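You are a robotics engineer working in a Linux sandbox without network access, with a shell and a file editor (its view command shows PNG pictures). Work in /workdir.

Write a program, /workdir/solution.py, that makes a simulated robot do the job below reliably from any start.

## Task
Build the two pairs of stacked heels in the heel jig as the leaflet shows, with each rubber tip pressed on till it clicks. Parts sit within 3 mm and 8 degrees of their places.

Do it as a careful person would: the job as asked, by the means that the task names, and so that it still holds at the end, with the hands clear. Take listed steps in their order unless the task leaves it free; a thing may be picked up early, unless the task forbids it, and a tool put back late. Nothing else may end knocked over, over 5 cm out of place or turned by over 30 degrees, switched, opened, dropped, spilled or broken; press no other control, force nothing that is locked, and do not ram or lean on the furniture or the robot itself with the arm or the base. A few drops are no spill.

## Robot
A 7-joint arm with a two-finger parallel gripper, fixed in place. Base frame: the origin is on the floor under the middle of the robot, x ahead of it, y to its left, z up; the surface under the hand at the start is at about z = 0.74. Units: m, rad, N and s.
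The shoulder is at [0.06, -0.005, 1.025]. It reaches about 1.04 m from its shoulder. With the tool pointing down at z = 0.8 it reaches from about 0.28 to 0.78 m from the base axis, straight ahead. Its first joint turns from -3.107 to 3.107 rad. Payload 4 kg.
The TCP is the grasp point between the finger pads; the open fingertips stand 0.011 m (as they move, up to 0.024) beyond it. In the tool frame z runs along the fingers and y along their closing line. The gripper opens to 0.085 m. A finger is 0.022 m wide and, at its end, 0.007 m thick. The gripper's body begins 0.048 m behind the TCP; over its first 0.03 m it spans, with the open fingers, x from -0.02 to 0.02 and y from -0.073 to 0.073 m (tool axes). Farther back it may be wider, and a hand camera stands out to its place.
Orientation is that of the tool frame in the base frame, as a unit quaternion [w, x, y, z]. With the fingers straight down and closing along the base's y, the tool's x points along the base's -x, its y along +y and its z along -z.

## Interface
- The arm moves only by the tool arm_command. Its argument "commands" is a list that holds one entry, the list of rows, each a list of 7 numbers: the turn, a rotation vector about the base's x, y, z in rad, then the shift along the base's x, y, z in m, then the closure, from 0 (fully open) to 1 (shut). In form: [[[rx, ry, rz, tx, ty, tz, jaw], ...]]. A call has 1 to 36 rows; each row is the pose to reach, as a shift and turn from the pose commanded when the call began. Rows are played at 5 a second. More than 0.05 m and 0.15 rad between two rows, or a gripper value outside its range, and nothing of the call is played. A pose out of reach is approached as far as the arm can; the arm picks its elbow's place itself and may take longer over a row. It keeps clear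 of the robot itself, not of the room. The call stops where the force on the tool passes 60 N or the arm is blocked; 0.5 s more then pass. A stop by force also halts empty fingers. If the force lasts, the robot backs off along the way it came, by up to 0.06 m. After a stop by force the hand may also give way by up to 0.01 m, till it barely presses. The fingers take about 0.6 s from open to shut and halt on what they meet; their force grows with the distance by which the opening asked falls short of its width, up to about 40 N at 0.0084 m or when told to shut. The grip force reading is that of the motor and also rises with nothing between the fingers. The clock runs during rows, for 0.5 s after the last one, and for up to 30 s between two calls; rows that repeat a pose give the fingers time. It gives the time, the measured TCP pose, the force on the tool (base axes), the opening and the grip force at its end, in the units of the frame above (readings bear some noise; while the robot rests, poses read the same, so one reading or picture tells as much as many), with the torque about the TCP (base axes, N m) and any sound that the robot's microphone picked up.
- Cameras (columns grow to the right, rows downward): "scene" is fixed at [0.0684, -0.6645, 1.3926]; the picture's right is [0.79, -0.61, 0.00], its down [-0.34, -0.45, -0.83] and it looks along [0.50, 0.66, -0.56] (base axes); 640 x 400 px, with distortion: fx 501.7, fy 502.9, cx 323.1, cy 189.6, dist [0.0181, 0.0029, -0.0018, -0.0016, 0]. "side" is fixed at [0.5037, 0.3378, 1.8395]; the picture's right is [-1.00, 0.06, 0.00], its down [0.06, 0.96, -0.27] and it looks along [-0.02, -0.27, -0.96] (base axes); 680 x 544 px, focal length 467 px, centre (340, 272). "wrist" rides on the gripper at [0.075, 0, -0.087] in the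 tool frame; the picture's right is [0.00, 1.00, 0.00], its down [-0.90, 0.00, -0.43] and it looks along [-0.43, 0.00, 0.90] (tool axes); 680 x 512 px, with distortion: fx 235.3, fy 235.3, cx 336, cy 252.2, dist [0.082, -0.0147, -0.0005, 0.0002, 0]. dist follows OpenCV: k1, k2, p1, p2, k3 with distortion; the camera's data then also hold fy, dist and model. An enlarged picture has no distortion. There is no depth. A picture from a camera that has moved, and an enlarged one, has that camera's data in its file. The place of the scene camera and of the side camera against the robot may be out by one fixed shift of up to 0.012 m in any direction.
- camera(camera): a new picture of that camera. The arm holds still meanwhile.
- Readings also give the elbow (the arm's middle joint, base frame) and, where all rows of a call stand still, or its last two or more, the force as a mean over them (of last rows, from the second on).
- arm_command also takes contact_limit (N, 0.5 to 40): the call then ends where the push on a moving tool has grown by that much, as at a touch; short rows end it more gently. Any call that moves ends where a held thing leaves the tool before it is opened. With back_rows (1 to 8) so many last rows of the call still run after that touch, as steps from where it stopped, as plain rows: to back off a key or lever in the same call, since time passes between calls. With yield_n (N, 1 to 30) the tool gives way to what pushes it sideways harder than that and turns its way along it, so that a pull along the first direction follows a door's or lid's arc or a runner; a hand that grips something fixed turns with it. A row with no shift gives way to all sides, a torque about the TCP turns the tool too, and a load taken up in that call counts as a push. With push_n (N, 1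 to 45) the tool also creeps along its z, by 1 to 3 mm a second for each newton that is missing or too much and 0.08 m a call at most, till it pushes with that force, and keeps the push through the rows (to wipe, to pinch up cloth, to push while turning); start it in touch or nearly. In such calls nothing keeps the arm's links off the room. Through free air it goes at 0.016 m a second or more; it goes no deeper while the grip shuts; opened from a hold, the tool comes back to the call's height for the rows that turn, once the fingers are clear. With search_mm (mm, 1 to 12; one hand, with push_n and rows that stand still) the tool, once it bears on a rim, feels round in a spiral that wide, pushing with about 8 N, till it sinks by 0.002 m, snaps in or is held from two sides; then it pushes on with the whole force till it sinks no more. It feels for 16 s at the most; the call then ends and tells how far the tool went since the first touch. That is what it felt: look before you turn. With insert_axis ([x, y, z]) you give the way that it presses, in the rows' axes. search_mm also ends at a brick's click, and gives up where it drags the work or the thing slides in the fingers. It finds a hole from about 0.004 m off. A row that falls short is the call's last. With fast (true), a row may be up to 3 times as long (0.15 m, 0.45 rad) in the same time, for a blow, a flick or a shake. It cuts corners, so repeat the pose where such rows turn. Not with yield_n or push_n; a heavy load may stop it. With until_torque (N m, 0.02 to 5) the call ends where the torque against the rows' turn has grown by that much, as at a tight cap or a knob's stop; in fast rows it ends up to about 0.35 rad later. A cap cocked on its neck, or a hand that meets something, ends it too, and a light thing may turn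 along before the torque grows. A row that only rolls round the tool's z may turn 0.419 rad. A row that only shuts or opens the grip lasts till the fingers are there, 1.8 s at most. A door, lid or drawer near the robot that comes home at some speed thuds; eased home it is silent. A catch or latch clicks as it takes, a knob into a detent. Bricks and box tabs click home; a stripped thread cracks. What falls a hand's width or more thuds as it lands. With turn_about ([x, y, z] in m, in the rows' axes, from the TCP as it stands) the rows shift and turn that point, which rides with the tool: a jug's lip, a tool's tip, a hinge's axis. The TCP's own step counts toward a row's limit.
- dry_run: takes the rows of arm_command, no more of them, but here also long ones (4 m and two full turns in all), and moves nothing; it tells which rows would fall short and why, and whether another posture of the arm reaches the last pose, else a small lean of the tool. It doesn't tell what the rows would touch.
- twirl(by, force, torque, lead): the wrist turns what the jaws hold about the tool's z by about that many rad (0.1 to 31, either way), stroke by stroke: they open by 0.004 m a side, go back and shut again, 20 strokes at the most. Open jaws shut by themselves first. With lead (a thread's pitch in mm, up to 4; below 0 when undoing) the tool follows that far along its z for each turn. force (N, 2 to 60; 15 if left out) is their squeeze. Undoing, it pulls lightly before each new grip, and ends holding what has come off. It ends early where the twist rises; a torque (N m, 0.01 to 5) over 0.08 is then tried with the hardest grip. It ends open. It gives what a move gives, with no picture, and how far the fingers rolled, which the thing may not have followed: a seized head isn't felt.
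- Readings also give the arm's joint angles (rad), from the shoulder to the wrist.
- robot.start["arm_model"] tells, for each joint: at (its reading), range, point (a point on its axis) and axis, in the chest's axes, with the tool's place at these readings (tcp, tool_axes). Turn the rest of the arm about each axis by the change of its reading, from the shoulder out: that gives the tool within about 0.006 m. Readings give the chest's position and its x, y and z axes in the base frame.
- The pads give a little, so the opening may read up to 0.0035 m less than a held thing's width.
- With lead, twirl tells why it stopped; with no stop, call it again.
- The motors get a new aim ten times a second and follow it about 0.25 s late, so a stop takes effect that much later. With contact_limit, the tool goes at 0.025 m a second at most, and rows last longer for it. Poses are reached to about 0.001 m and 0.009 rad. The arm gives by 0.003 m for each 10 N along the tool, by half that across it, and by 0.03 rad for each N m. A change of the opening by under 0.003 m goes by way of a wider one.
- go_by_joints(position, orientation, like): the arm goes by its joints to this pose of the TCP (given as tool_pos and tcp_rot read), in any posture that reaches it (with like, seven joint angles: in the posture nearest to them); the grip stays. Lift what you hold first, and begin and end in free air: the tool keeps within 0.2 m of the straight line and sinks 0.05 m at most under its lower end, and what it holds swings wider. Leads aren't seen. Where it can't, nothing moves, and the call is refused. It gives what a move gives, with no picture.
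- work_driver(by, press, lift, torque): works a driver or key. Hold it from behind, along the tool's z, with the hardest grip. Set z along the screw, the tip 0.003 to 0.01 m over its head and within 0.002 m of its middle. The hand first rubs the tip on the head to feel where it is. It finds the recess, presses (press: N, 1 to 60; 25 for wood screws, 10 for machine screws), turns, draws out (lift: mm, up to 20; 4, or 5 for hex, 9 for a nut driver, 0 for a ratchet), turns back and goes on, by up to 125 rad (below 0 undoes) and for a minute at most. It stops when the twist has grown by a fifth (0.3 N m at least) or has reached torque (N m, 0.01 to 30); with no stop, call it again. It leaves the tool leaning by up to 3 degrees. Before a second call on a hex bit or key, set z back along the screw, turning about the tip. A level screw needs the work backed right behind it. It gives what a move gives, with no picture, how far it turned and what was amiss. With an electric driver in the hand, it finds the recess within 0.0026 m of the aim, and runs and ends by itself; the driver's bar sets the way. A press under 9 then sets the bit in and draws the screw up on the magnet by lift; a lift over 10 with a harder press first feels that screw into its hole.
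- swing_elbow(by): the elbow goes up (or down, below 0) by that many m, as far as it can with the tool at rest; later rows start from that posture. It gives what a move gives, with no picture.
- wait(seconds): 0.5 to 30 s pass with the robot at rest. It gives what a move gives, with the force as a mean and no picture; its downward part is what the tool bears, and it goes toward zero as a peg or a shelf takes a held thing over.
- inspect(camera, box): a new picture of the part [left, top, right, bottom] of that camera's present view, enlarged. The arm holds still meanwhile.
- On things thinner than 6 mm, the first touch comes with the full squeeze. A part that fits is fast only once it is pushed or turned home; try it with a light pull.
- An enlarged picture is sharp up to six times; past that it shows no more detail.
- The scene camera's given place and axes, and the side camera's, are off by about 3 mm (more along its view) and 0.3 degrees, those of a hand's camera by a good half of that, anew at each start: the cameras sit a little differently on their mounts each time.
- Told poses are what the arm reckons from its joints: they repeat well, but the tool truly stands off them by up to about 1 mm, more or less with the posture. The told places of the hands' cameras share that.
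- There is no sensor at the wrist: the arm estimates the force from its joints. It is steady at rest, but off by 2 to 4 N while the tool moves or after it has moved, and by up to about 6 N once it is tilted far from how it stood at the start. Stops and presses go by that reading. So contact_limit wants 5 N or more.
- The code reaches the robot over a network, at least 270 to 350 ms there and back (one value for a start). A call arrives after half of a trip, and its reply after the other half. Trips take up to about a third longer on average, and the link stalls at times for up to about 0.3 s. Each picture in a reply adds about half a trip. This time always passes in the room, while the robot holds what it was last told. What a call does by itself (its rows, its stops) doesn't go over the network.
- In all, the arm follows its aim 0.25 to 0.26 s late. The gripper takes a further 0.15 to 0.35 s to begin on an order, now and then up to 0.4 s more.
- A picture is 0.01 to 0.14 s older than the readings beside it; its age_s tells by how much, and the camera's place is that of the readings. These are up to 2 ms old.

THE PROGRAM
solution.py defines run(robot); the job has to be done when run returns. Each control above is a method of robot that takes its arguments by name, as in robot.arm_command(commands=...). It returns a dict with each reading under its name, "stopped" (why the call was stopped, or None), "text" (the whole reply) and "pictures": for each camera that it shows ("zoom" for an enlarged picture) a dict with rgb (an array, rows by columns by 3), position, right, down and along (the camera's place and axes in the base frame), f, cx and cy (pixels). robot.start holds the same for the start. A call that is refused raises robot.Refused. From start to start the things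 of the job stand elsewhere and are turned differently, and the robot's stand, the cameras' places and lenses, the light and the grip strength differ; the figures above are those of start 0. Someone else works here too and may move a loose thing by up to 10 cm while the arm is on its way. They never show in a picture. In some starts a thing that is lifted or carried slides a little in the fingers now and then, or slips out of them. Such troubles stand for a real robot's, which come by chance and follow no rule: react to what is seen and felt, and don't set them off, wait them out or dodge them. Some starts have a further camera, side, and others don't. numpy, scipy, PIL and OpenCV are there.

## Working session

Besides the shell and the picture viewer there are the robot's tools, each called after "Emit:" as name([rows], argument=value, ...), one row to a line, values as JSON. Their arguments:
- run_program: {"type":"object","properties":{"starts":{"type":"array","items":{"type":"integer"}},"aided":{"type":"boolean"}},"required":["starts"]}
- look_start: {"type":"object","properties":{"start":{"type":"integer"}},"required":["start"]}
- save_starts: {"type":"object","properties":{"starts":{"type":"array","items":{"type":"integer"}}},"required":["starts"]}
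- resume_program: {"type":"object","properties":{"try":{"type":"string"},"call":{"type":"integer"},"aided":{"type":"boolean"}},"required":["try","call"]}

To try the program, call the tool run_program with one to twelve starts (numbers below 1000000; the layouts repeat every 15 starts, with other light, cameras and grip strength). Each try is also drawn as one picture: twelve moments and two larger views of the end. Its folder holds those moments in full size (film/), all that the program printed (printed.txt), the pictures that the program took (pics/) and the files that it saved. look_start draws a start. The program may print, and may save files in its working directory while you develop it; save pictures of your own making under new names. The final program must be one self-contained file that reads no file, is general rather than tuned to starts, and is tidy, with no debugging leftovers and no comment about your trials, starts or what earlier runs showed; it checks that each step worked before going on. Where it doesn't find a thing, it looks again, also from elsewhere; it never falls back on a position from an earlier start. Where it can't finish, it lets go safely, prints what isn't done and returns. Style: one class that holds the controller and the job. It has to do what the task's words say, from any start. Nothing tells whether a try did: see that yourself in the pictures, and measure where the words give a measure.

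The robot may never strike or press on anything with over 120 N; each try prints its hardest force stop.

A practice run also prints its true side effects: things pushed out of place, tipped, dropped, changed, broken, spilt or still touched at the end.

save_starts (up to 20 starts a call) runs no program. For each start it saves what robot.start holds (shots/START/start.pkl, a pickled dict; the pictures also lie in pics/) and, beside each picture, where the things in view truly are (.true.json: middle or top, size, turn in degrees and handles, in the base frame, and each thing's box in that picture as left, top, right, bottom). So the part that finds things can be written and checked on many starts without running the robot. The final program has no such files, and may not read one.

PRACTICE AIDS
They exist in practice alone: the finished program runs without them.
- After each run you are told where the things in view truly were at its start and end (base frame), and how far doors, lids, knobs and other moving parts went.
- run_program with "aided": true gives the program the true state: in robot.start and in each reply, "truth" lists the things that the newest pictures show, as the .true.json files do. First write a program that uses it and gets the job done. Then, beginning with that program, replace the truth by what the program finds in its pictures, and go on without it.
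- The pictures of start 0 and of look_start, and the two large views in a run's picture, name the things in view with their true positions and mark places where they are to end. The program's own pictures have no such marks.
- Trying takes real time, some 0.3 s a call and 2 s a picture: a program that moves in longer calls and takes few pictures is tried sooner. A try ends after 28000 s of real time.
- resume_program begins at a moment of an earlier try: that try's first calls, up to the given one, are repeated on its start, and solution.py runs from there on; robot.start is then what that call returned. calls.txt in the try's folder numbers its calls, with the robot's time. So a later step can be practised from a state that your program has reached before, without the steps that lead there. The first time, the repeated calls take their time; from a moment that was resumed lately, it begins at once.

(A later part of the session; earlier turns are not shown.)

```bash
cd /workdir && ls && wc -l src/*.py solution.py && cat tools/build.sh && sed -n 1,420p src/main.py
```

```text
__pycache__
pics
runs
shots
solution.py
src
start0
tools
   121 src/dev.py
  1150 src/main.py
   902 src/main_v2.py
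   278 src/vis.py
  1271 solution.py
  3722 total
cd /workdir
if [ "$1" = final ]; then cp src/main.py solution.py; else cat src/main.py src/dev.py | sed "s/^DROPS = 0.0/DROPS = ${1:-0.0}/" > solution.py; fi
python3 -m py_compile solution.py && wc -l solution.py
"""Builds the two pairs of stacked heels in the heel jig, step by step as the leaflet shows.

Everything is found with the wrist camera, by laying edge models of the parts, the jig and the
leaflet over its pictures. A thing's frame is a record of axes and origin. A tool pose is
[x, y, z, yaw, lean about tool x, lean about tool y], where yaw is the direction of the camera side.
"""
from collections import Counter
from itertools import islice
from types import SimpleNamespace as Record

import cv2
import numpy as np
from scipy import ndimage
from scipy.spatial.transform import Rotation

MM = 0.001
UP = np.array([0.0, 0.0, 1.0])
RISE = np.array([0.0, 0.0, 1.0, 0.0, 0.0, 0.0])
DOWNWARD = np.diag([1.0, -1.0, -1.0])
TABLE_HEIGHT = 0.74
FULL_OPENING = 0.0852
PICTURE_SIZE = np.array([680, 512])
LEAN_LIMITS = (-0.8, 1.35)   # of the hand close over the table; below 0 the camera goes down
MOST_SETBACKS = 12


# ---------------------------------------------------------------- geometry

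def changed(record, **values):
    return Record(**{**vars(record), **values})


def turn(vector):
    return Rotation.from_rotvec(vector).as_matrix()


def spin(angle):
    return turn(np.multiply.outer(angle, UP))


def unit(v):
    return v / np.maximum(np.linalg.norm(v, axis=-1, keepdims=True), 1e-12)


def wrap(angle):
    return (angle + np.pi) % (2 * np.pi) - np.pi


def heading(axes):
    return np.arctan2(axes[1, 0], axes[0, 0])


def grid(*ranges):
    return np.stack(np.meshgrid(*ranges, indexing="ij"), -1).reshape(-1, len(ranges))


def span(half, step):
    return np.arange(-round(half / step), round(half / step) + 1) * step


def placed(thing, points):
    """Points of a thing's own frame, in the frame that it stands in."""
    return points @ thing.axes.T + thing.origin


def local(thing, points):
    return (points - thing.origin) @ thing.axes


def tool_frame(pose):
    return Record(axes=spin(pose[3]) @ DOWNWARD @ turn([pose[4], pose[5], 0]), origin=pose[:3])


def tool_pose(axes, origin, near):
    """The pose of a tool frame, with its yaw within half a turn of near."""
    _, _, z, w = Rotation.from_matrix(DOWNWARD @ axes).as_quat()
    yaw = near + wrap(-2 * np.arctan2(z, w) - near)
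    return np.r_[origin, yaw, Rotation.from_matrix((spin(yaw) @ DOWNWARD).T @ axes).as_rotvec()[:2]]


def trace(poses, step):
    """The way through poses, cut into steps short enough for one row each."""
    way = []
    for a, b in zip(poses, poses[1:]):
        d = b - a
        count = int(np.ceil(max(np.linalg.norm(d[:3]) / step, np.linalg.norm(d[3:]) / 0.13, 0.5)))
        way += [a + d * k / count for k in range(1, count + 1)]
    return way


def finger_reach(opening):
    """How far the fingertips stand beyond the TCP; they swing on a link of 57.5 mm."""
    return np.sqrt(0.0575 ** 2 - (opening / 2 - 0.0057) ** 2) - 0.0332


def hand_boxes(opening):
    """Low and high corners of boxes round the hand (tool frame). The first six are the fingers."""
    tip, h = finger_reach(opening), opening / 2
    finger = [(0.011, h, h + 0.008, tip - 0.008, tip), (0.012, h, h + 0.014, tip - 0.04, tip - 0.007),
              (0.02, max(h - 0.02, 0), h + 0.033, tip - 0.07, tip - 0.038)]
    boxes = [((-x, s * a, low), (x, s * b, high)) for s in (-1, 1) for x, a, b, low, high in finger]
    boxes += [((-0.02, -0.072, -0.105), (0.02, 0.072, tip - 0.065)), ((-0.04, -0.045, -0.2), (0.04, 0.045, -0.065)),
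              ((-0.055, -0.02, -0.14), (0, 0.02, -0.075)), ((0, -0.022, -0.13), (0.1, 0.022, -0.08)),
              ((0, -0.045, -0.2), (0.08, 0.045, -0.135)), ((-0.05, -0.05, -0.36), (0.05, 0.05, -0.2))]
    return np.sort(boxes, axis=1)


def corners(boxes):
    return np.where(grid(*[[False, True]] * 3), boxes[:, None, 1], boxes[:, None, 0])


# ---------------------------------------------------------------- the things of the job

def d_outline(half, flat, rear, z, corner=4.0):
    """Points and anticlockwise tangents round a D whose flat side faces +y. Sizes are in mm."""
    side = np.linspace(rear + half, flat - corner, 7)
    arc = np.linspace(np.pi, 2 * np.pi, 21)[1:-1]
    points = ([(half, y) for y in side] + [(x, flat) for x in np.linspace(1, -1, 12) * (half - corner)]
              + [(-half, y) for y in side[::-1]] + [(half * np.cos(a), rear + half + half * np.sin(a)) for a in arc])
    tangents = [(0, 1)] * 7 + [(-1, 0)] * 12 + [(0, -1)] * 7 + [(-np.sin(a), np.cos(a)) for a in arc]
    return np.c_[points, np.full(len(points), z)] * MM, np.c_[tangents, np.zeros(len(points))]


def part_form(name, foot, top, height, above=(), below=(), pins=(), grip=1.7):
    """A part in its own frame, whose origin is on the underside between the pins or holes. Sizes are in mm.

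    above and below are (x, y, tangent) along the marks on its two faces, darker to their left;
    grip is the fingertips' height on the part.
    """
    low, tangents = d_outline(*foot, 0)
    high, _ = d_outline(*top, height - 0.3)
    marks = np.reshape([(x * MM, y * MM, height * MM, *along, 0) for x, y, along in above]
                       + [(x * MM, -y * MM, 0, along[0], -along[1], 0) for x, y, along in below], (-1, 6))
    centre = np.array([0, (foot[1] + foot[2]) / 2, height / 2]) * MM
    return Record(name=name, foot=low, top=high, walls=np.cross(tangents, high - low), marks=marks[:, :3],
                  edges=np.r_[low, high, marks[:, :3]], tangents=np.r_[tangents, tangents, marks[:, 3:]],
                  signs=np.r_[np.zeros(2 * len(low)), np.ones(len(marks))], height=height * MM, grip=grip * MM,
                  body=np.r_[low, (low + high) / 2, high, high * [0.5, 0.5, 1], np.reshape(pins, (-1, 3)) * MM],
                  centre=centre, inside=centre + 0.78 * (np.r_[low[::2], high[1::2]] - centre))


HOLES = [(x + 2.96 * np.cos(a), 2.96 * np.sin(a), (-np.sin(a), np.cos(a)))
         for x in (-10, 10) for a in np.arange(12) * np.pi / 6]
TREAD = ([(x, 13.7 - 7.02 * rib + 1.6 * s, (s, 0)) for rib in range(5) for s in (-1, 1) for x in (-8, 8)]
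         + [(s * half, 13.7 - 7.02 * rib, (0, -s)) for rib, half in enumerate((17, 17, 17, 15)) for s in (-1, 1)])
CORE = part_form("core", (27, 24, -32), (23.5, 22, -27), 32, pins=grid([-12, 12], [-2, 2], [40, 48, 55]), grip=16)
LOWER = part_form("lift", (23.5, 22, -27), (22.26, 20.95, -25.6), 9, HOLES, HOLES)
UPPER = part_form("lift", (22.5, 21.4, -25.6), (21.4, 20.6, -23.9), 9, HOLES, HOLES)
TIP = part_form("tip", (21.5, 20.9, -24.2), (20.7, 20.3, -23), 9, TREAD, HOLES)

# The leaflet's steps, with the colours for the pockets from left to right.
STEPS = [("red", "red", "black", "black"), ("cream", "cream", "orange", "orange"),
         ("brown", "brown", "grey", "grey"), ("rubber",) * 4]
FORMS = dict(red=CORE, black=CORE, cream=LOWER, orange=LOWER, brown=UPPER, grey=UPPER, rubber=TIP)
# Red, green and blue, as shares of the table's.
COLOURS = dict(red=(0.57, 0.24, 0.28), black=(0.27, 0.27, 0.29), cream=(0.97, 0.9, 0.78), orange=(0.87, 0.57, 0.35),
               brown=(0.46, 0.33, 0.27), grey=(0.69, 0.7, 0.71), rubber=(0.26, 0.27, 0.28),
               table=(0.92, 0.92, 0.92), jig=(0.33, 0.42, 0.4))

# The jig's frame lies on the table under its middle, with y toward the leaflet.
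PLATE = np.array([[-179, -44, 0], [179, 36, 12]]) * MM
POCKETS = grid(np.linspace(-1.5, 1.5, 4) * 84.2, [0], [12]) * MM
RIM, RIM_ALONG = d_outline(32.14, 29.12, -37.12, 7.2, corner=9)
RIM_POINTS, RIM_TANGENTS = (POCKETS[:, None] + RIM).reshape(-1, 3), np.tile(RIM_ALONG, (4, 1))
JIG_BODY = np.r_[RIM_POINTS, grid(np.linspace(*PLATE[:, 0], 73), np.linspace(*PLATE[:, 1], 9), [0.005, 0.012])]

# The leaflet's frame lies on the table under the middle of its lower edge. It leans back.
SHEET = np.array([[1, 0, 0], [0, np.sin(np.radians(18)), np.cos(np.radians(18))]])
SHEET_BODY = np.r_[grid(span(0.21, 0.01), np.linspace(0, 0.297, 31)) @ SHEET,
                   [p for p in grid([-0.21, 0.21], np.arange(0, 0.19, 0.01), np.arange(0, 0.29, 0.01))
                    if abs(p[1] - 0.092) < 0.092 * (1 - p[2] / 0.283)]]
PRINTED_LINES = [(grid(span(0.19, 0.01), [0.0075, 0.136, 0.265]), SHEET[0]),
                 (grid([-0.202, -0.101, 0.202], np.arange(0.015, 0.26, 0.008)), SHEET[1]),
                 (grid([0.0, 0.101], np.arange(0.14, 0.26, 0.008)), SHEET[1]),
                 (grid([0.051], np.arange(0.015, 0.13, 0.008)), SHEET[1])]


def body(part):
    return placed(part, part.form.body)


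def centre(part):
    return placed(part, part.form.centre)


def name(part):
    return f"{part.colour} {part.form.name}"


def same(a, b, distance=0.006):
    return (a.colour == b.colour and np.linalg.norm(a.origin - b.origin) < distance
            and np.linalg.norm(a.axes - b.axes) < 0.25)


def showing(form, eye):
    """Which edge points of a part show from eye (in its frame). Of two edges close together only the outer counts."""
    eye = eye[..., None, :]
    wall = (form.walls * unit(eye - form.foot)).sum(-1)
    far, near, above = wall > 0, (wall <= 0) | (wall > 2 * MM), eye[..., 2] > form.centre[2]
    return np.concatenate([np.where(above, far, near), np.where(above, near, far), above == (form.marks[:, 2] > 0)], -1)


# ---------------------------------------------------------------- pictures

def make_view(picture, mount, distance):
    """A picture with its camera and two maps of the doubled edge direction, whose length is near 1 on an edge."""
    u, _, vt = np.linalg.svd([picture["right"], picture["down"], picture["along"]])
    log = np.log(picture["rgb"].astype(np.float32) + 12)
    free = np.zeros(log.shape[:2], np.float32)
    free[4:-4, 4:-4] = 1
    blur = max(0.6 * MM * picture["f"] / distance, 1.0)
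    image = cv2.GaussianBlur(log, (0, 0), blur)
    gx, gy = (cv2.Sobel(image, cv2.CV_32F, *d, scale=np.hypot(blur, 0.8) * 0.31) for d in ((1, 0), (0, 1)))
    xx, yy, xy = (gx * gx).sum(2), (gy * gy).sum(2), (gx * gy).sum(2)
    sharp = np.dstack([xx - yy, 2 * xy]) * (free / (xx + yy + 0.022))[..., None]
    return mounted(Record(told=(np.array(picture["position"]), u @ vt), focal=picture["f"], free=free,
                          middle=np.array([picture["cx"], picture["cy"]]), scale=picture["f"] / distance,
                          image=cv2.GaussianBlur(log, (0, 0), 1.0), sharp=sharp,
                          soft=cv2.GaussianBlur(sharp, (0, 0), 1.5 * blur)), mount)


def mounted(view, mount):
    """The view with the camera shifted and turned on its mount."""
    eye, axes = view.told
    return changed(view, eye=eye + mount[:3] @ axes, axes=turn(mount[3:]).T @ axes)


def project(view, points):
    v = (points - view.eye) @ view.axes.T
    return v[..., :2] / np.maximum(v[..., 2:], 0.005) * view.focal + view.middle


def without(view, bodies):
    """The view with what these convex bodies cover marked as hidden."""
    free = view.free.copy()
    for points in bodies:
        cv2.fillConvexPoly(free, cv2.convexHull(project(view, points).clip(-9999, 9999).astype(np.int32)), 0)
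    return changed(view, free=free, sharp=view.sharp * free[..., None], soft=view.soft * free[..., None])


def sample(image, pixels):
    rows = pixels.reshape(-1, pixels.shape[-2], 2).astype(np.float32)
    return cv2.remap(image, rows, None, cv2.INTER_LINEAR).reshape(pixels.shape[:-1] + image.shape[2:])


def shown(view, points):
    return sample(view.free, project(view, points)) > 0.5


def normals(view, points, tangents):
    """Pixels of edge points, and their outward normals in the picture."""
    pixels = project(view, points)
    along = unit(project(view, points + 1e-4 * tangents) - pixels)
    return pixels, along[..., ::-1] * [-1, 1]


def agreement(edges, pixels, normal):
    values = sample(edges, pixels)
    return values[..., 0] * (normal[..., 0] ** 2 - normal[..., 1] ** 2) + values[..., 1] * 2 * normal.prod(-1)


def nearest_edges(image, pixels, normal, sign, reach):
    """Offset (px) and strength of the edge along each normal. A sign of 1 asks for a darker inside."""
    steps = np.arange(-np.ceil(reach) - 1, np.ceil(reach) + 1.1, 0.5)
    line = pixels[:, None] + steps[:, None] * normal[:, None]
    profile = sum(sample(image, line + k * normal[:, None, ::-1] * [1, -1]) for k in (-1.5, 0, 1.5)) / 3
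    slope = profile[:, 2:] - profile[:, :-2]
    size = np.linalg.norm(slope, axis=2) * (slope.sum(2) * sign[:, None] >= 0)
    before, here, after, steps = size[:, :-2], size[:, 1:-1], size[:, 2:], steps[2:-2]
    peaks = np.where((here >= before) & (here >= after), here, 0)
    best = np.arange(len(pixels)), np.argmax(peaks * np.exp(-(steps / reach) ** 2), 1)
    shift = (before - after)[best] / np.minimum((before + after - 2 * here)[best], -1e-9) / 4
    return steps[best[1]] + np.clip(shift, -0.5, 0.5), peaks[best]


def fit_edges(model, start, spread, reaches):
    """Adjusts parameters till model(x), a list of (view, points, tangents, signs), lies on the pictures' edges.

    spread is how far each may stray from start; reaches are the search distances of the rounds, in mm.
    Gives the parameters and the share of the points in view that lie on an edge.
    """
    def misses(x):
        pixels = np.concatenate([project(view, points) for view, points, _, _ in model(x)])
        return ((pixels - found[:, :2]) * found[:, 2:4]).sum(1)

    x, spread = np.array(start, float), np.array(spread)
    for reach in reaches:
        found = []
        for view, points, tangents, sign in model(x):
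            limit = max(reach * MM * view.focal / np.median(abs((points - view.eye) @ view.axes[2])), 1.5)
            pixels, normal = normals(view, points, tangents)
            offset, size = nearest_edges(view.image, pixels, normal, sign, limit)
            found.append(np.c_[pixels + offset[:, None] * normal, normal / max(limit / 4, 0.5),
                               size ** 2 / (size ** 2 + 0.03 ** 2), shown(view, points)])
        found = np.concatenate(found)
        weight, miss, step = found[:, 4] * found[:, 5], misses(x), np.zeros(len(x))
        slopes = np.array([(misses(x + d) - miss) * 1e3 for d in np.diag(spread) * 1e-3])
        for _ in range(5):
            weighted = slopes * weight / (1 + (miss + step @ slopes) ** 2)
            step = -np.linalg.solve(weighted @ slopes.T + np.eye(len(x)), weighted @ miss + (x - start) / spread)
        x += step * spread
    return x, (weight * (abs(misses(x)) < 2)).sum() / max(found[:, 5].sum(), 1)


# ---------------------------------------------------------------- finding parts

def part_edges(view, part, which=None):
    """Points, tangents and signs of a part's edges: those that show in the view, or the chosen ones."""
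    form = part.form
    which = showing(form, local(part, view.eye)) if which is None else which
    return placed(part, form.edges[which]), form.tangents[which] @ part.axes.T, form.signs[which]


def match(view, part):
    """How well the part's edges agree with the picture, up to 1."""
    points, tangents, _ = part_edges(view, part)
    scores = agreement(view.sharp, *normals(view, points, tangents))
    return scores.sum() / max(shown(view, points).sum(), 0.8 * len(points))


def search(view, edges, form, centres, attitudes):
    """The part that suits a map of edges best among all these places and attitudes."""
    best, mean = Record(score=-np.inf), centres.mean(0)
    for axes in attitudes:
        part = Record(form=form, axes=axes, origin=mean - axes @ form.centre)
        points, tangents, _ = part_edges(view, part)
        _, normal = normals(view, points, tangents)
        scores = agreement(edges, project(view, (centres - mean)[:, None] + points), normal).mean(1)
        if scores.max() > best.score:
            best = changed(part, origin=part.origin + centres[scores.argmax()] - mean, score=scores.max())
    return best


def settle(views, part, spread, reaches=(2, 1.5, 1, 1, 0.7)):
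    """The part fitted closely to the pictures. spread: shifts along and turns about its own axes."""
    def moved(x):
        return changed(part, axes=part.axes @ turn(x[3:]), origin=placed(part, x[:3]))

    def model(x):
        return [(view, *part_edges(view, moved(x), which)) for view, which in zip(views, chosen)]

    chosen = [showing(part.form, local(part, view.eye)) for view in views]
    x, share = fit_edges(model, np.zeros(6), np.maximum(spread, 1e-6), reaches)
    return changed(moved(x), share=share, score=np.mean([match(view, moved(x)) for view in views]))


def round_spots(view, z):
    """Places at height z that are ringed by edges at about a part's radius."""
    step = 2 * MM
    rough = grid(np.arange(0.1, 1.1, 0.02), span(0.9, 0.02), [z])
    rough = rough[shown(view, rough)]
    if len(rough) < 2:
        return np.zeros((0, 3))
    xs, ys = (np.arange(rough[:, i].min() - 0.03, rough[:, i].max() + 0.03, step) for i in (0, 1))
    points = grid(xs, ys, [z]).reshape(len(xs), len(ys), 3)
    ring = (grid(span(0.03, step), span(0.03, step)) @ [1, 1j]).reshape(31, 31)
    total = 0
    for angle in np.arange(8) * np.pi / 8:
        strength = np.maximum(agreement(view.sharp, *normals(view, points, spin(angle)[:, 1])), 0) ** 2
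        sector = np.exp(-((abs(ring) - 0.024) / 0.005) ** 4) * (abs(wrap(2 * (np.angle(ring) - angle))) <= np.pi / 8)
        total = total + np.sqrt(np.maximum(cv2.filter2D(strength, -1, sector / sector.sum()), 0)) / 8
    total = cv2.GaussianBlur(total, (0, 0), 1.5)
    return points[(total >= cv2.dilate(total, np.ones((15, 15)))) & (total > 0.19) & shown(view, points)]


def lying_part(view, form, spot):
    """The best part of this form that lies flat on the table near spot."""
    places = spot + grid(span(0.016, 0.002), span(0.016, 0.002), [form.centre[2]])
    rough = search(view, view.soft, form, places, spin(np.arange(40) * np.pi / 20))
    places = centre(rough) + grid(span(0.0024, 0.0006), span(0.0024, 0.0006), [0])
    return search(view, view.sharp, form, places, spin(span(0.15, 0.03)) @ rough.axes)


def table_colour(view, points):
    """Log colour of the bare table: that of the brightest of these points."""
    colours = sample(view.image, project(view, points))[shown(view, points)]
    return np.median(colours[colours.min(1) >= np.percentile(colours.min(1), 60)], axis=0)


def colour_miss(tint, colour, shade=0.08):
    """How far a log colour against the table is from a named one, allowing for glare and, by weight, for shade."""
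    misses = tint[..., None, :] - np.log(np.add.outer([0, 0.1, 0.2], COLOURS[colour]))
    return np.linalg.norm(misses @ [[shade, 1, 0], [shade, -1, 1], [shade, 0, -1]], axis=-1).min(-1)


def colour_of(view, part):
    """The part's colour among those that its kind comes in, or None where too little of it shows."""
    inside = placed(part, part.form.inside)
    around = placed(part, np.r_[part.form.foot * 1.4, part.form.foot * 1.9])
    if shown(view, inside).mean() < 0.5 or shown(view, around).mean() < 0.2:
        return None
    tint = np.median(sample(view.image, project(view, inside))[shown(view, inside)], 0) - table_colour(view, around)
    miss, colour = min((colour_miss(tint, colour), colour) for colour in FORMS if FORMS[colour].name == part.form.name)
    return colour if miss < 0.35 else None


def alike(a, b):
    return np.allclose(COLOURS[a], COLOURS[b], atol=0.05)


def painted(view, colour, table, twins):
    """The view with a map of where it has this colour; what known twins of that colour cover counts for little."""
    tint = cv2.GaussianBlur(view.image, (0, 0), 0.7 * MM * view.scale) - table_colour(view, table)
    others = np.min([colour_miss(tint, other, 0.15) for other in COLOURS if not alike(colour, other)], axis=0)
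    paint = np.clip(0.5 + (np.minimum(others, 0.3) - colour_miss(tint, colour, 0.15)) / 0.08, 0, 1) * view.free
    return changed(view, paint=(paint * (0.3 + 0.7 * without(view, map(body, twins)).free)).astype(np.float32))


def painted_spots(views, around, reach):
    """The places above the table round a point where the most views show the colour."""
    step = 3 * MM
    axes = span(reach, step), span(reach, step), np.arange(0.003, 0.085, step)
    points = around + grid(*axes).reshape(-1, len(axes[2]), 3)
    votes = 1
    for view in views:
        edged = cv2.GaussianBlur(np.linalg.norm(view.soft, axis=2) ** 2 * view.paint, (0, 0), 0.014 * view.scale)
        votes = votes * (0.003 + sample(np.sqrt(edged) * cv2.GaussianBlur(view.paint, (0, 0), 0.01 * view.scale),
                                        project(view, points)))
    votes = votes.reshape([len(axis) for axis in axes])
    peaks = np.flatnonzero(votes == ndimage.maximum_filter(votes, 11))
```

```bash
cd /workdir && sed -n 420,800p src/main.py
```

```text
    peaks = np.flatnonzero(votes == ndimage.maximum_filter(votes, 11))
    return points.reshape(-1, 3)[peaks[np.argsort(-votes.flat[peaks])[:5]]]


def fallen_part(views, form, spot, tilt, table, random):
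    """The best part near spot that is tilted by about so much; a swarm of poses closes in on it."""
    count, some = 1200, slice(None, None, 2)
    first, last = random.uniform(-np.pi, np.pi, (2, count))
    axes = spin(first) @ turn(np.outer(random.normal(tilt, 0.4, count), [1, 0, 0])) @ spin(last)
    centres = spot + random.normal(0, 0.007, (count, 3))
    for noise in np.geomspace(3.5, 0.4, 12) * MM:
        points, inside = ((p - form.centre) @ axes.transpose(0, 2, 1) for p in (form.edges[some], form.inside[some]))
        centres[:, 2] = np.maximum(centres[:, 2], table - points[..., 2].min(1))
        scores = 0
        for view in views:
            shows = showing(form, form.centre + ((view.eye - centres)[:, None] @ axes)[:, 0])[:, some]
            fits = agreement(cv2.GaussianBlur(view.sharp, (0, 0), noise * view.scale * 0.7),
                             *normals(view, centres[:, None] + points, form.tangents[some] @ axes.transpose(0, 2, 1)))
            paint = sample(view.paint, project(view, centres[:, None] + inside)).mean(1)
            scores = scores + ((fits * shows).sum(1) / shows.sum(1) + 0.03) * (paint + 0.1)
        best = np.argsort(-scores)[np.arange(count) // 12]
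        part = Record(form=form, axes=axes[best[0]], origin=centres[best[0]] - axes[best[0]] @ form.centre)
        axes = turn(random.normal(0, 40 * noise, (count, 3))) @ axes[best]
        centres = centres[best] + random.normal(0, 0.7 * noise, (count, 3))
    return part


def judged(views, part):
    """The part fitted freely to painted views, with its merit by edges and colour."""
    part = settle(views, part, [0.003] * 3 + [0.1] * 3)
    paint = np.mean([sample(view.paint, project(view, placed(part, part.form.inside))) for view in views])
    return changed(part, merit=part.score * paint ** 0.5)


# ---------------------------------------------------------------- finding the jig and the table

def green_plate(view, z):
    """Rough place and yaw of the jig's green plate on a table at height z."""
    step = 3 * MM
    xs, ys = np.arange(0.15, 1.1, step), span(0.6, step)
    points = grid(xs, ys, [z + PLATE[1, 2]]).reshape(len(xs), len(ys), 3)
    green = np.clip((sample(view.image, project(view, points)) @ [-0.5, 1, -0.5] - 0.09) / 0.06, 0, 1)
    window = grid(span(0.12, step), span(0.21, step), [0]).reshape(81, 141, 3)
    best = (-np.inf, None)
    for yaw in span(0.3, 0.02) - np.pi / 2:
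        beyond = np.maximum(PLATE[0] - window @ spin(yaw), window @ spin(yaw) - PLATE[1])[..., :2].max(-1)
        pattern = (beyond < 0) - 1.0 * ((beyond >= 0) & (beyond < 0.015))
        scores = cv2.filter2D(green * shown(view, points), -1, pattern, borderType=cv2.BORDER_CONSTANT)
        if scores.max() > best[0]:
            best = scores.max(), np.r_[points.reshape(-1, 3)[scores.argmax(), :2], z, yaw]
    return best[1]


def fit_rims(views, start, spread, reaches):
    """Fits the jig's place and yaw and the camera's mount (ten numbers) to the pockets' bright rims."""
    def model(x):
        axes = spin(x[3])
        return [(mounted(view, x[4:]), RIM_POINTS @ axes.T + x[:3], RIM_TANGENTS @ axes.T, -np.ones(len(RIM_POINTS)))
                for view in views]

    return fit_edges(model, start, np.maximum(spread, 1e-6), reaches)


def leaflet_behind(view, jig):
    """The leaflet's frame, from the lines printed on it, and how well they match."""
    points = np.concatenate([line @ SHEET for line, _ in PRINTED_LINES])
    tangents = np.concatenate([np.tile(along, (len(line), 1)) for line, along in PRINTED_LINES])
    origins = placed(jig, grid(span(0.13, 0.003), np.arange(0.04, 0.16, 0.003), [0]))
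    best = Record(score=-np.inf)
    for axes in jig.axes @ spin(span(0.18, 0.015)):
        _, normal = normals(view, points @ axes.T + origins.mean(0), tangents @ axes.T)
        scores = agreement(view.soft, project(view, origins[:, None] + points @ axes.T), normal).mean(1)
        if scores.max() > best.score:
            best = Record(axes=axes, origin=origins[scores.argmax()], score=scores.max())
    return best


def long_edge(views, jig, nearest, farthest):
    """Where the clearest edge along the table lies between two distances from the jig (its y)."""
    depths = np.arange(nearest, farthest, 0.001)
    along = np.r_[np.arange(-0.5, -0.27, 0.005), np.arange(0.27, 0.5, 0.005)]
    points = placed(jig, grid(depths, along, [0])[:, [1, 0, 2]]).reshape(len(depths), -1, 3)
    scores = sum(agreement(view.soft, *normals(view, points, jig.axes[:, 0])) for view in views)
    return depths[scores.mean(1).argmax()]


# ---------------------------------------------------------------- the controller and the job

class HeelBuilder:
    """Drives the arm and builds the heels. A RuntimeError means that the present attempt has to be given up."""

    def __init__(self, robot):
        self.robot = robot
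        model = robot.start["arm_model"]
        joints = np.array(model["point"])
        self.shoulder = joints[1] + robot.start["chest position"]
        self.arm_length = np.linalg.norm(joints[3] - joints[1]) + np.linalg.norm(joints[5] - joints[3])
        self.hand_length = np.linalg.norm(model["tcp"] - joints[5])
        self.random = np.random.default_rng(0)
        self.jaw = 0.0
        self.clicked = False
        self.note(robot.start)
        self.mount = np.zeros(6)
        camera = make_view(robot.start["pictures"]["wrist"], self.mount, 1)
        self.camera = changed(camera, eye=local(self.tool, camera.eye), axes=camera.axes @ self.tool.axes)
        self.jig = self.leaflet = None
        self.front = self.wall = None   # the table's two long edges, as y in the jig's frame
        self.loose = []
        self.stacks = [[] for _ in POCKETS]
        self.held = None                # in the tool's frame
        self.lost = None                # the part that is to be looked for, at the place where it was last known
        self.setbacks = 0               # since the last part was fitted

    # ------------------------------------------------------------ moving

    def note(self, reply):
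        w, x, y, z = reply["tcp_rot"]
        self.tool = Record(axes=Rotation.from_quat([x, y, z, w]).as_matrix(), origin=np.array(reply["tool_pos"]))
        roll = reply["joint angles"][6]
        self.pose = tool_pose(self.tool.axes, self.tool.origin, roll / 2 + self.bearing(self.tool.origin))
        self.opening = reply["grip_width"]
        self.clicked |= "snap" in str(reply.get("heard"))
        return reply

    def bearing(self, point):
        return np.arctan2(point[1] - self.shoulder[1], point[0] - self.shoulder[0])

    def play(self, way, **options):
        """Runs through the poses of way and tells why it was stopped, if it was."""
        base = self.tool
        for first in range(0, len(way), 23):
            frames = [tool_frame(pose) for pose in way[first:first + 23]]
            rows = [[*Rotation.from_matrix(frame.axes @ base.axes.T).as_rotvec().tolist(),
                     *(frame.origin - base.origin).tolist(), float(self.jaw)] for frame in frames]
            stopped = self.note(self.robot.arm_command(commands=[rows], **options))["stopped"]
            if self.held and (self.opening < self.held.width - 0.012 or "left the tool" in str(stopped)):
                self.lost, self.held = changed(self.in_hand(self.pose), fell=True), None
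                raise RuntimeError(f"the {name(self.lost)} slipped out of the fingers")
            if stopped:
                return stopped
            base = frames[-1]
        return None

    def move(self, *poses, step=0.035):
        """Moves through free air, pausing at each corner so as not to cut it."""
        way = []
        for a, b in zip([self.pose, *poses], poses):
            if not way or abs(b - a).max() > 0.002:
                way += trace([a, b], step) + [b]
        stopped = self.play(way)
        if stopped or np.linalg.norm(self.pose[:3] - poses[-1][:3]) > 0.02:
            raise RuntimeError(stopped or "the arm fell short of a pose")

    def feel(self, pose, limit):
        """Moves slowly toward pose and ends where the push has grown by limit."""
        return self.play(trace([self.pose, pose], 0.004), contact_limit=limit)

    def set_opening(self, opening):
        self.jaw = float(np.clip(1 - opening / FULL_OPENING, 0, 1))
        self.play([self.pose] * 3)

    def take_posture(self, point, yaw, tilt):
        """Goes to a high pose in the posture that has the elbow on top and the last joint near its middle."""
        x, y, z, w = Rotation.from_matrix(tool_frame(np.r_[point, yaw, 0, tilt]).axes).as_quat().tolist()
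        like = np.array([-self.bearing(point), 0.15, 0, 1.6, 0, 1.4 - tilt, yaw - self.bearing(point)])
        self.note(self.robot.go_by_joints(position=point.tolist(), orientation=[w, x, y, z], like=like.tolist()))

    def in_hand(self, pose):
        """The held part as it stands with the tool at pose."""
        frame = tool_frame(pose)
        return changed(self.held, axes=frame.axes @ self.held.axes, origin=placed(frame, self.held.origin))

    # ------------------------------------------------------------ keeping clear

    def reachable(self, pose, spare=0.02):
        wrist = pose[:3] - self.hand_length * tool_frame(pose).axes[:, 2]
        return (0.255 < np.linalg.norm(wrist - self.shoulder) < self.arm_length - spare
                and abs(pose[3] - self.bearing(pose)) < 2.45 and np.hypot(*pose[:2]) > 0.31)

    def obstacles(self, leave_out=None):
        """Points on all that stands on the table, each with the room that it needs."""
        parts = [part for part in sum(self.stacks, self.loose) if part is not leave_out]
        small = np.concatenate([placed(self.jig, JIG_BODY), *map(body, parts)])
        return np.r_[np.c_[small, np.zeros(len(small))],
                     np.c_[placed(self.leaflet, SHEET_BODY), np.full(len(SHEET_BODY), 0.007)]]

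    def clearance(self, poses, opening, obstacles, load=None):
        """The least gap between the hand, with what it holds, and the obstacles and the wall; 0 if under the table."""
        boxes = hand_boxes(opening)
        outline, least = corners(boxes).reshape(-1, 3), 0.03
        if load:
            outline, boxes = np.r_[outline, body(load)], np.r_[boxes, [[body(load).min(0), body(load).max(0)]]]
        for pose in poses:
            frame = tool_frame(pose)
            hand = placed(frame, outline)
            near = obstacles[(abs(obstacles[:, :3] - obstacles[:, :3].clip(hand.min(0), hand.max(0))) < 0.04).all(1)]
            points = local(frame, near[:, :3])[:, None]
            gaps = np.linalg.norm(points - points.clip(boxes[:, 0], boxes[:, 1]), axis=2)
            _, back, height = local(self.jig, hand).T
            least = min(least, (gaps - near[:, 3:]).min(initial=1), self.wall - back.max())
            if least <= 0 or height.min() < 0:
                return 0
        return least

    def route(self, goal, opening):
        """Corners of a clear way: up, back from the leaflet, across, in and down. None if there is none.

        A held part goes low and over as few things as it can, so that it comes to no harm should it slip.
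        """
        obstacles, known = self.obstacles(), {}
        others = np.array([part.origin[:2] for part in self.loose] + [[0, 0]])

        def exits(pose, z):
            high = pose + RISE * max(z - pose[2], 0)
            ways = [[high, high]]
            for direction in (-self.jig.axes[:, 1], -spin(self.bearing(pose))[:, 0]):
                for distance in (0.04, 0.08, 0.11, 0.15, 0.2, 0.26):
                    ways.append([high, high + np.r_[distance * direction, 0, 0, 0]])
            return [way + [np.r_[way[1][:2], z, way[1][3:]]] for way in ways] if self.held else ways

        def cost(poses):
            way = np.array(poses)[:, :3]
            legs = np.linalg.norm(np.diff(way, axis=0), axis=1)
            if not self.held:
                return legs.sum() + way[:, 2].max()
            points = way[:-1] + np.linspace(0.03, 0.97, 16)[:, None, None] * np.diff(way, axis=0)
            x, y, z = local(self.jig, points).T
            over_part = np.linalg.norm(points[..., None, :2] - others, axis=-1).min(-1).T < 0.045
            over_jig = (abs(x) < PLATE[1, 0] + 0.03) & (y > PLATE[0, 1] - 0.03)
            return legs @ (30 * z + 3 * over_part + 8 * over_jig + 20 * (y < self.front + 0.045)).mean(1)

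        def clear(a, b):
            key = a.tobytes() + b.tobytes()
            if key not in known:
                way = trace([a, b], 0.015)
                known[key] = (all(self.reachable(pose, 0.01) for pose in way)
                              and self.clearance(way, opening, obstacles, self.held) > 0.004)
            return known[key]

        heights = np.array([115, 160, 210]) * MM
        if self.held:
            heights = self.pose[2] - body(self.in_hand(self.pose))[:, 2].min() + np.array([20, 42, 65, 90, 135]) * MM
        routes = [out + back[::-1] for z in self.jig.origin[2] + heights
                  for out in exits(self.pose, z) for back in exits(goal, z)]
        for poses in sorted(routes, key=cost):
            legs = sorted(zip(poses, poses[1:]), key=lambda leg: np.linalg.norm(leg[0] - leg[1]))
            if all(clear(a, b) for a, b in legs if abs(a - b).max() > 0):
                return poses + [goal]
        return None

    def travel(self, goal, opening=None):
        """Goes to goal by a clear way; an empty hand takes the given opening as it goes."""
        poses = self.route(goal, opening or self.opening)
        if poses is None:
            raise RuntimeError("there is no clear way for the hand")
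        if opening:
            if poses[0][2] > self.pose[2] + 0.03:
                self.move(poses.pop(0))
            self.jaw = 1 - opening / FULL_OPENING
        self.move(*poses, step=0.03 if self.held else 0.04)

    # ------------------------------------------------------------ looking

    def picture(self, point, width):
        """A new picture of about this width round a point. The fingers are marked as hidden, except in view.whole."""
        point = local(self.tool, point)
        distance = np.linalg.norm(point - self.camera.eye)
        half = PICTURE_SIZE / 2 * min(width * self.camera.focal / distance / PICTURE_SIZE[0], 1)
        middle = project(self.camera, point).clip(half, PICTURE_SIZE - half)
        reply = self.robot.inspect(camera="wrist", box=np.r_[middle - half, middle + half].round().astype(int).tolist())
        view = make_view(reply["pictures"]["zoom"], self.mount, distance)
        return changed(without(view, placed(self.tool, corners(hand_boxes(self.opening)[:6]))), whole=view)

    def look_at(self, point, width=0.55, side=0, distance=0.34):
        """A picture of a point from as high as the reach allows or from one side (1 or -1); None if out of reach."""
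        obstacles = self.obstacles()
        for slant in np.radians([28, 36, 45, 20, 54] if side else [0, 6, 12, -12, 20, 28, 36, 45]):
            for yaw in self.bearing(point) + np.array([1.1, 0.8, 1.4, 0.5] if side else [0, 0.5, -0.5]) * (side or 1):
                pose = np.r_[0, 0, 0, yaw, 0, slant + 0.1]
                eye = point + distance * (np.cos(slant) * UP - np.sin(slant) * spin(yaw)[:, 0])
                pose[:3] = eye - tool_frame(pose).axes @ self.camera.eye
                if (self.reachable(pose) and self.clearance([pose], self.opening, obstacles) > 0.015
                        and self.route(pose, self.opening)):
                    self.travel(pose)
                    return self.picture(point, width)
        return None

    def find_jig(self):
        """Finds the jig and the leaflet from high up, looking from several places if need be."""
        for y, yaw, tilt in ((0, 0, 0.5), (0.12, 0, 0.4), (-0.12, 0, 0.4), (0, 0.5, 0.6), (0, -0.5, 0.6)):
            self.take_posture(np.array([0.46, y, 1.1]), yaw, tilt)
            view = self.picture(placed(self.tool, 0.35 * UP), np.inf)
            for z in TABLE_HEIGHT + np.array([0, 0.02, -0.02, 0.04, -0.04]):
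                x, share = fit_rims([view], np.r_[green_plate(view, z), self.mount],
                                    [0.01, 0.01, 0.005, 0.05] + [0] * 6, (6, 4, 3, 2))
                if share > 0.62:
                    self.jig = Record(axes=spin(x[3]), origin=x[:3])
                    self.leaflet = leaflet_behind(view, self.jig)
                    if self.leaflet.score > 0.1:
                        self.wall = local(self.jig, self.leaflet.origin)[1] + 0.1
                        return
        raise RuntimeError("the jig and its leaflet were not found")

    def calibrate(self):
        """Measures the jig and the camera's mount from both sides, and feels the height of a pocket's floor."""
        x, views = np.r_[self.jig.origin, heading(self.jig.axes), self.mount], []
        spread = np.array([0.01, 0.01, 0.003, 0.05] + [0.0015] * 3 + [0.003] * 3)
        for side in (1, -1):
            yaw = heading(self.jig.axes) + np.pi * (side < 0)
            for along, height in ((-0.11, 0.11), (-0.03, 0.14), (0.06, 0.12)):
                self.travel(np.r_[placed(self.jig, np.array([side * along, -0.01, height])), yaw, 0, 0])
                views.append(self.picture(placed(self.jig, np.array([side * (along + 0.055), 0, 0.02])), 0.25))
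            x, share = fit_rims(views, np.r_[x[:4], self.mount], spread, (5, 4, 3, 2, 1, 1))
        floor = np.r_[spin(x[3]) @ POCKETS[1] + x[:3], yaw, 0, 0] + RISE * finger_reach(0.015)
        self.travel(floor + RISE * 0.06, 0.015)
        self.move(floor + RISE * 0.015)
        touched = self.feel(floor - RISE * 0.015, 5)
        x[2], spread[2] = self.pose[2] - finger_reach(self.opening) - POCKETS[1, 2], 0
        self.move(floor + RISE * 0.08)
        self.set_opening(FULL_OPENING)
        x, share = fit_rims(views, np.r_[x[:4], self.mount], spread * ([1] * 4 + [2] * 6), (5, 4, 3, 2, 1, 1, 0.7))
        if not touched or share < 0.6:
            raise RuntimeError("the jig could not be measured")
        self.jig, self.mount = Record(axes=spin(x[3]), origin=x[:3]), x[4:]

    def on_table(self, points):
        """Whether points are over the table and beside the jig and the leaflet."""
        x, y, _ = local(self.jig, points).T
        across, back, _ = local(self.leaflet, points).T
        return ((self.front < y) & (y < self.wall) & (abs(x) < 0.75) & ((abs(across) > 0.21) | (back < 0))
                & ((abs(x) > PLATE[1, 0]) | (y < PLATE[0, 1]) | (y > PLATE[1, 1])))

    def table_points(self):
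        points = placed(self.jig, grid(span(0.6, 0.015), np.arange(self.front + 0.005, self.wall, 0.015), [0]))
        return points[self.on_table(points)]

    def lies_flat(self, part):
        return part.axes[2, 2] > 0.997 and abs(part.origin[2] - self.jig.origin[2]) < 0.002

    def scan(self, view):
        """Brings the list of parts that lie flat on the table up to date with a picture; gives those seen in it."""
        flat = [part for part in self.loose if self.lies_flat(part)]
        covers = [part for part in sum(self.stacks, self.loose) if not self.lies_flat(part)]
        view = without(view, [placed(self.leaflet, SHEET_BODY), *map(body, covers)])
        guesses, seen = [part for part in flat if shown(view, body(part)).mean() > 0.6], []
        spots = round_spots(view, self.jig.origin[2] + 0.01) - 0.01 * UP
        for spot in spots[self.on_table(spots)]:
            part = max((lying_part(view, form, spot) for form in (CORE, UPPER, TIP)), key=lambda part: part.score)
            if part.score > 0.35 and self.on_table(part.origin):
                guesses.append(part)
        for part in guesses:
            colour = colour_of(view, part)
            if colour:
                part = settle([view], changed(part, form=FORMS[colour], colour=colour), [0.003, 0.003, 0, 0, 0, 0.1])
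                if part.score > (0.42 if any(same(part, other) for other in flat) else 0.55):
                    seen.append(part)
        seen.sort(key=lambda part: part.score)
        self.loose = [part for part in self.loose if not shown(view, placed(part, part.form.body * 1.1)).all()]
        for part in seen:
            rest = [other for other in self.loose
                    if np.linalg.norm(other.origin - part.origin) > 0.035 or not self.lies_flat(other)]
            if len(rest) == len(self.loose) or shown(view, body(part)).mean() > 0.9:
                self.loose = rest + [part]
        return seen

    def survey(self, shift=0.0):
        """Looks over the whole table for loose parts; shift moves the points of view along it."""
        stations = [(-0.42, 0.06), (-0.3, -0.1), (0, -0.1), (0.3, -0.1), (0.42, 0.06)]
        if local(self.jig, self.pose[:3])[0] > 0:
            stations.reverse()
        views = list(filter(None, (self.look_at(placed(self.jig, np.array([x + shift, y, 0]))) for x, y in stations)))
        if self.front is None:
            self.front = long_edge(views, self.jig, -0.4, -0.1)
            self.wall = long_edge(views, self.jig, 0.12, 0.4) - 0.008
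        for view in views:
            self.scan(view)

    def missing(self):
        """The colours of the parts that are neither in the jig nor known to lie about."""
        return list(Counter(sum(STEPS, ())) - Counter(part.colour for part in sum(self.stacks, self.loose)))
```

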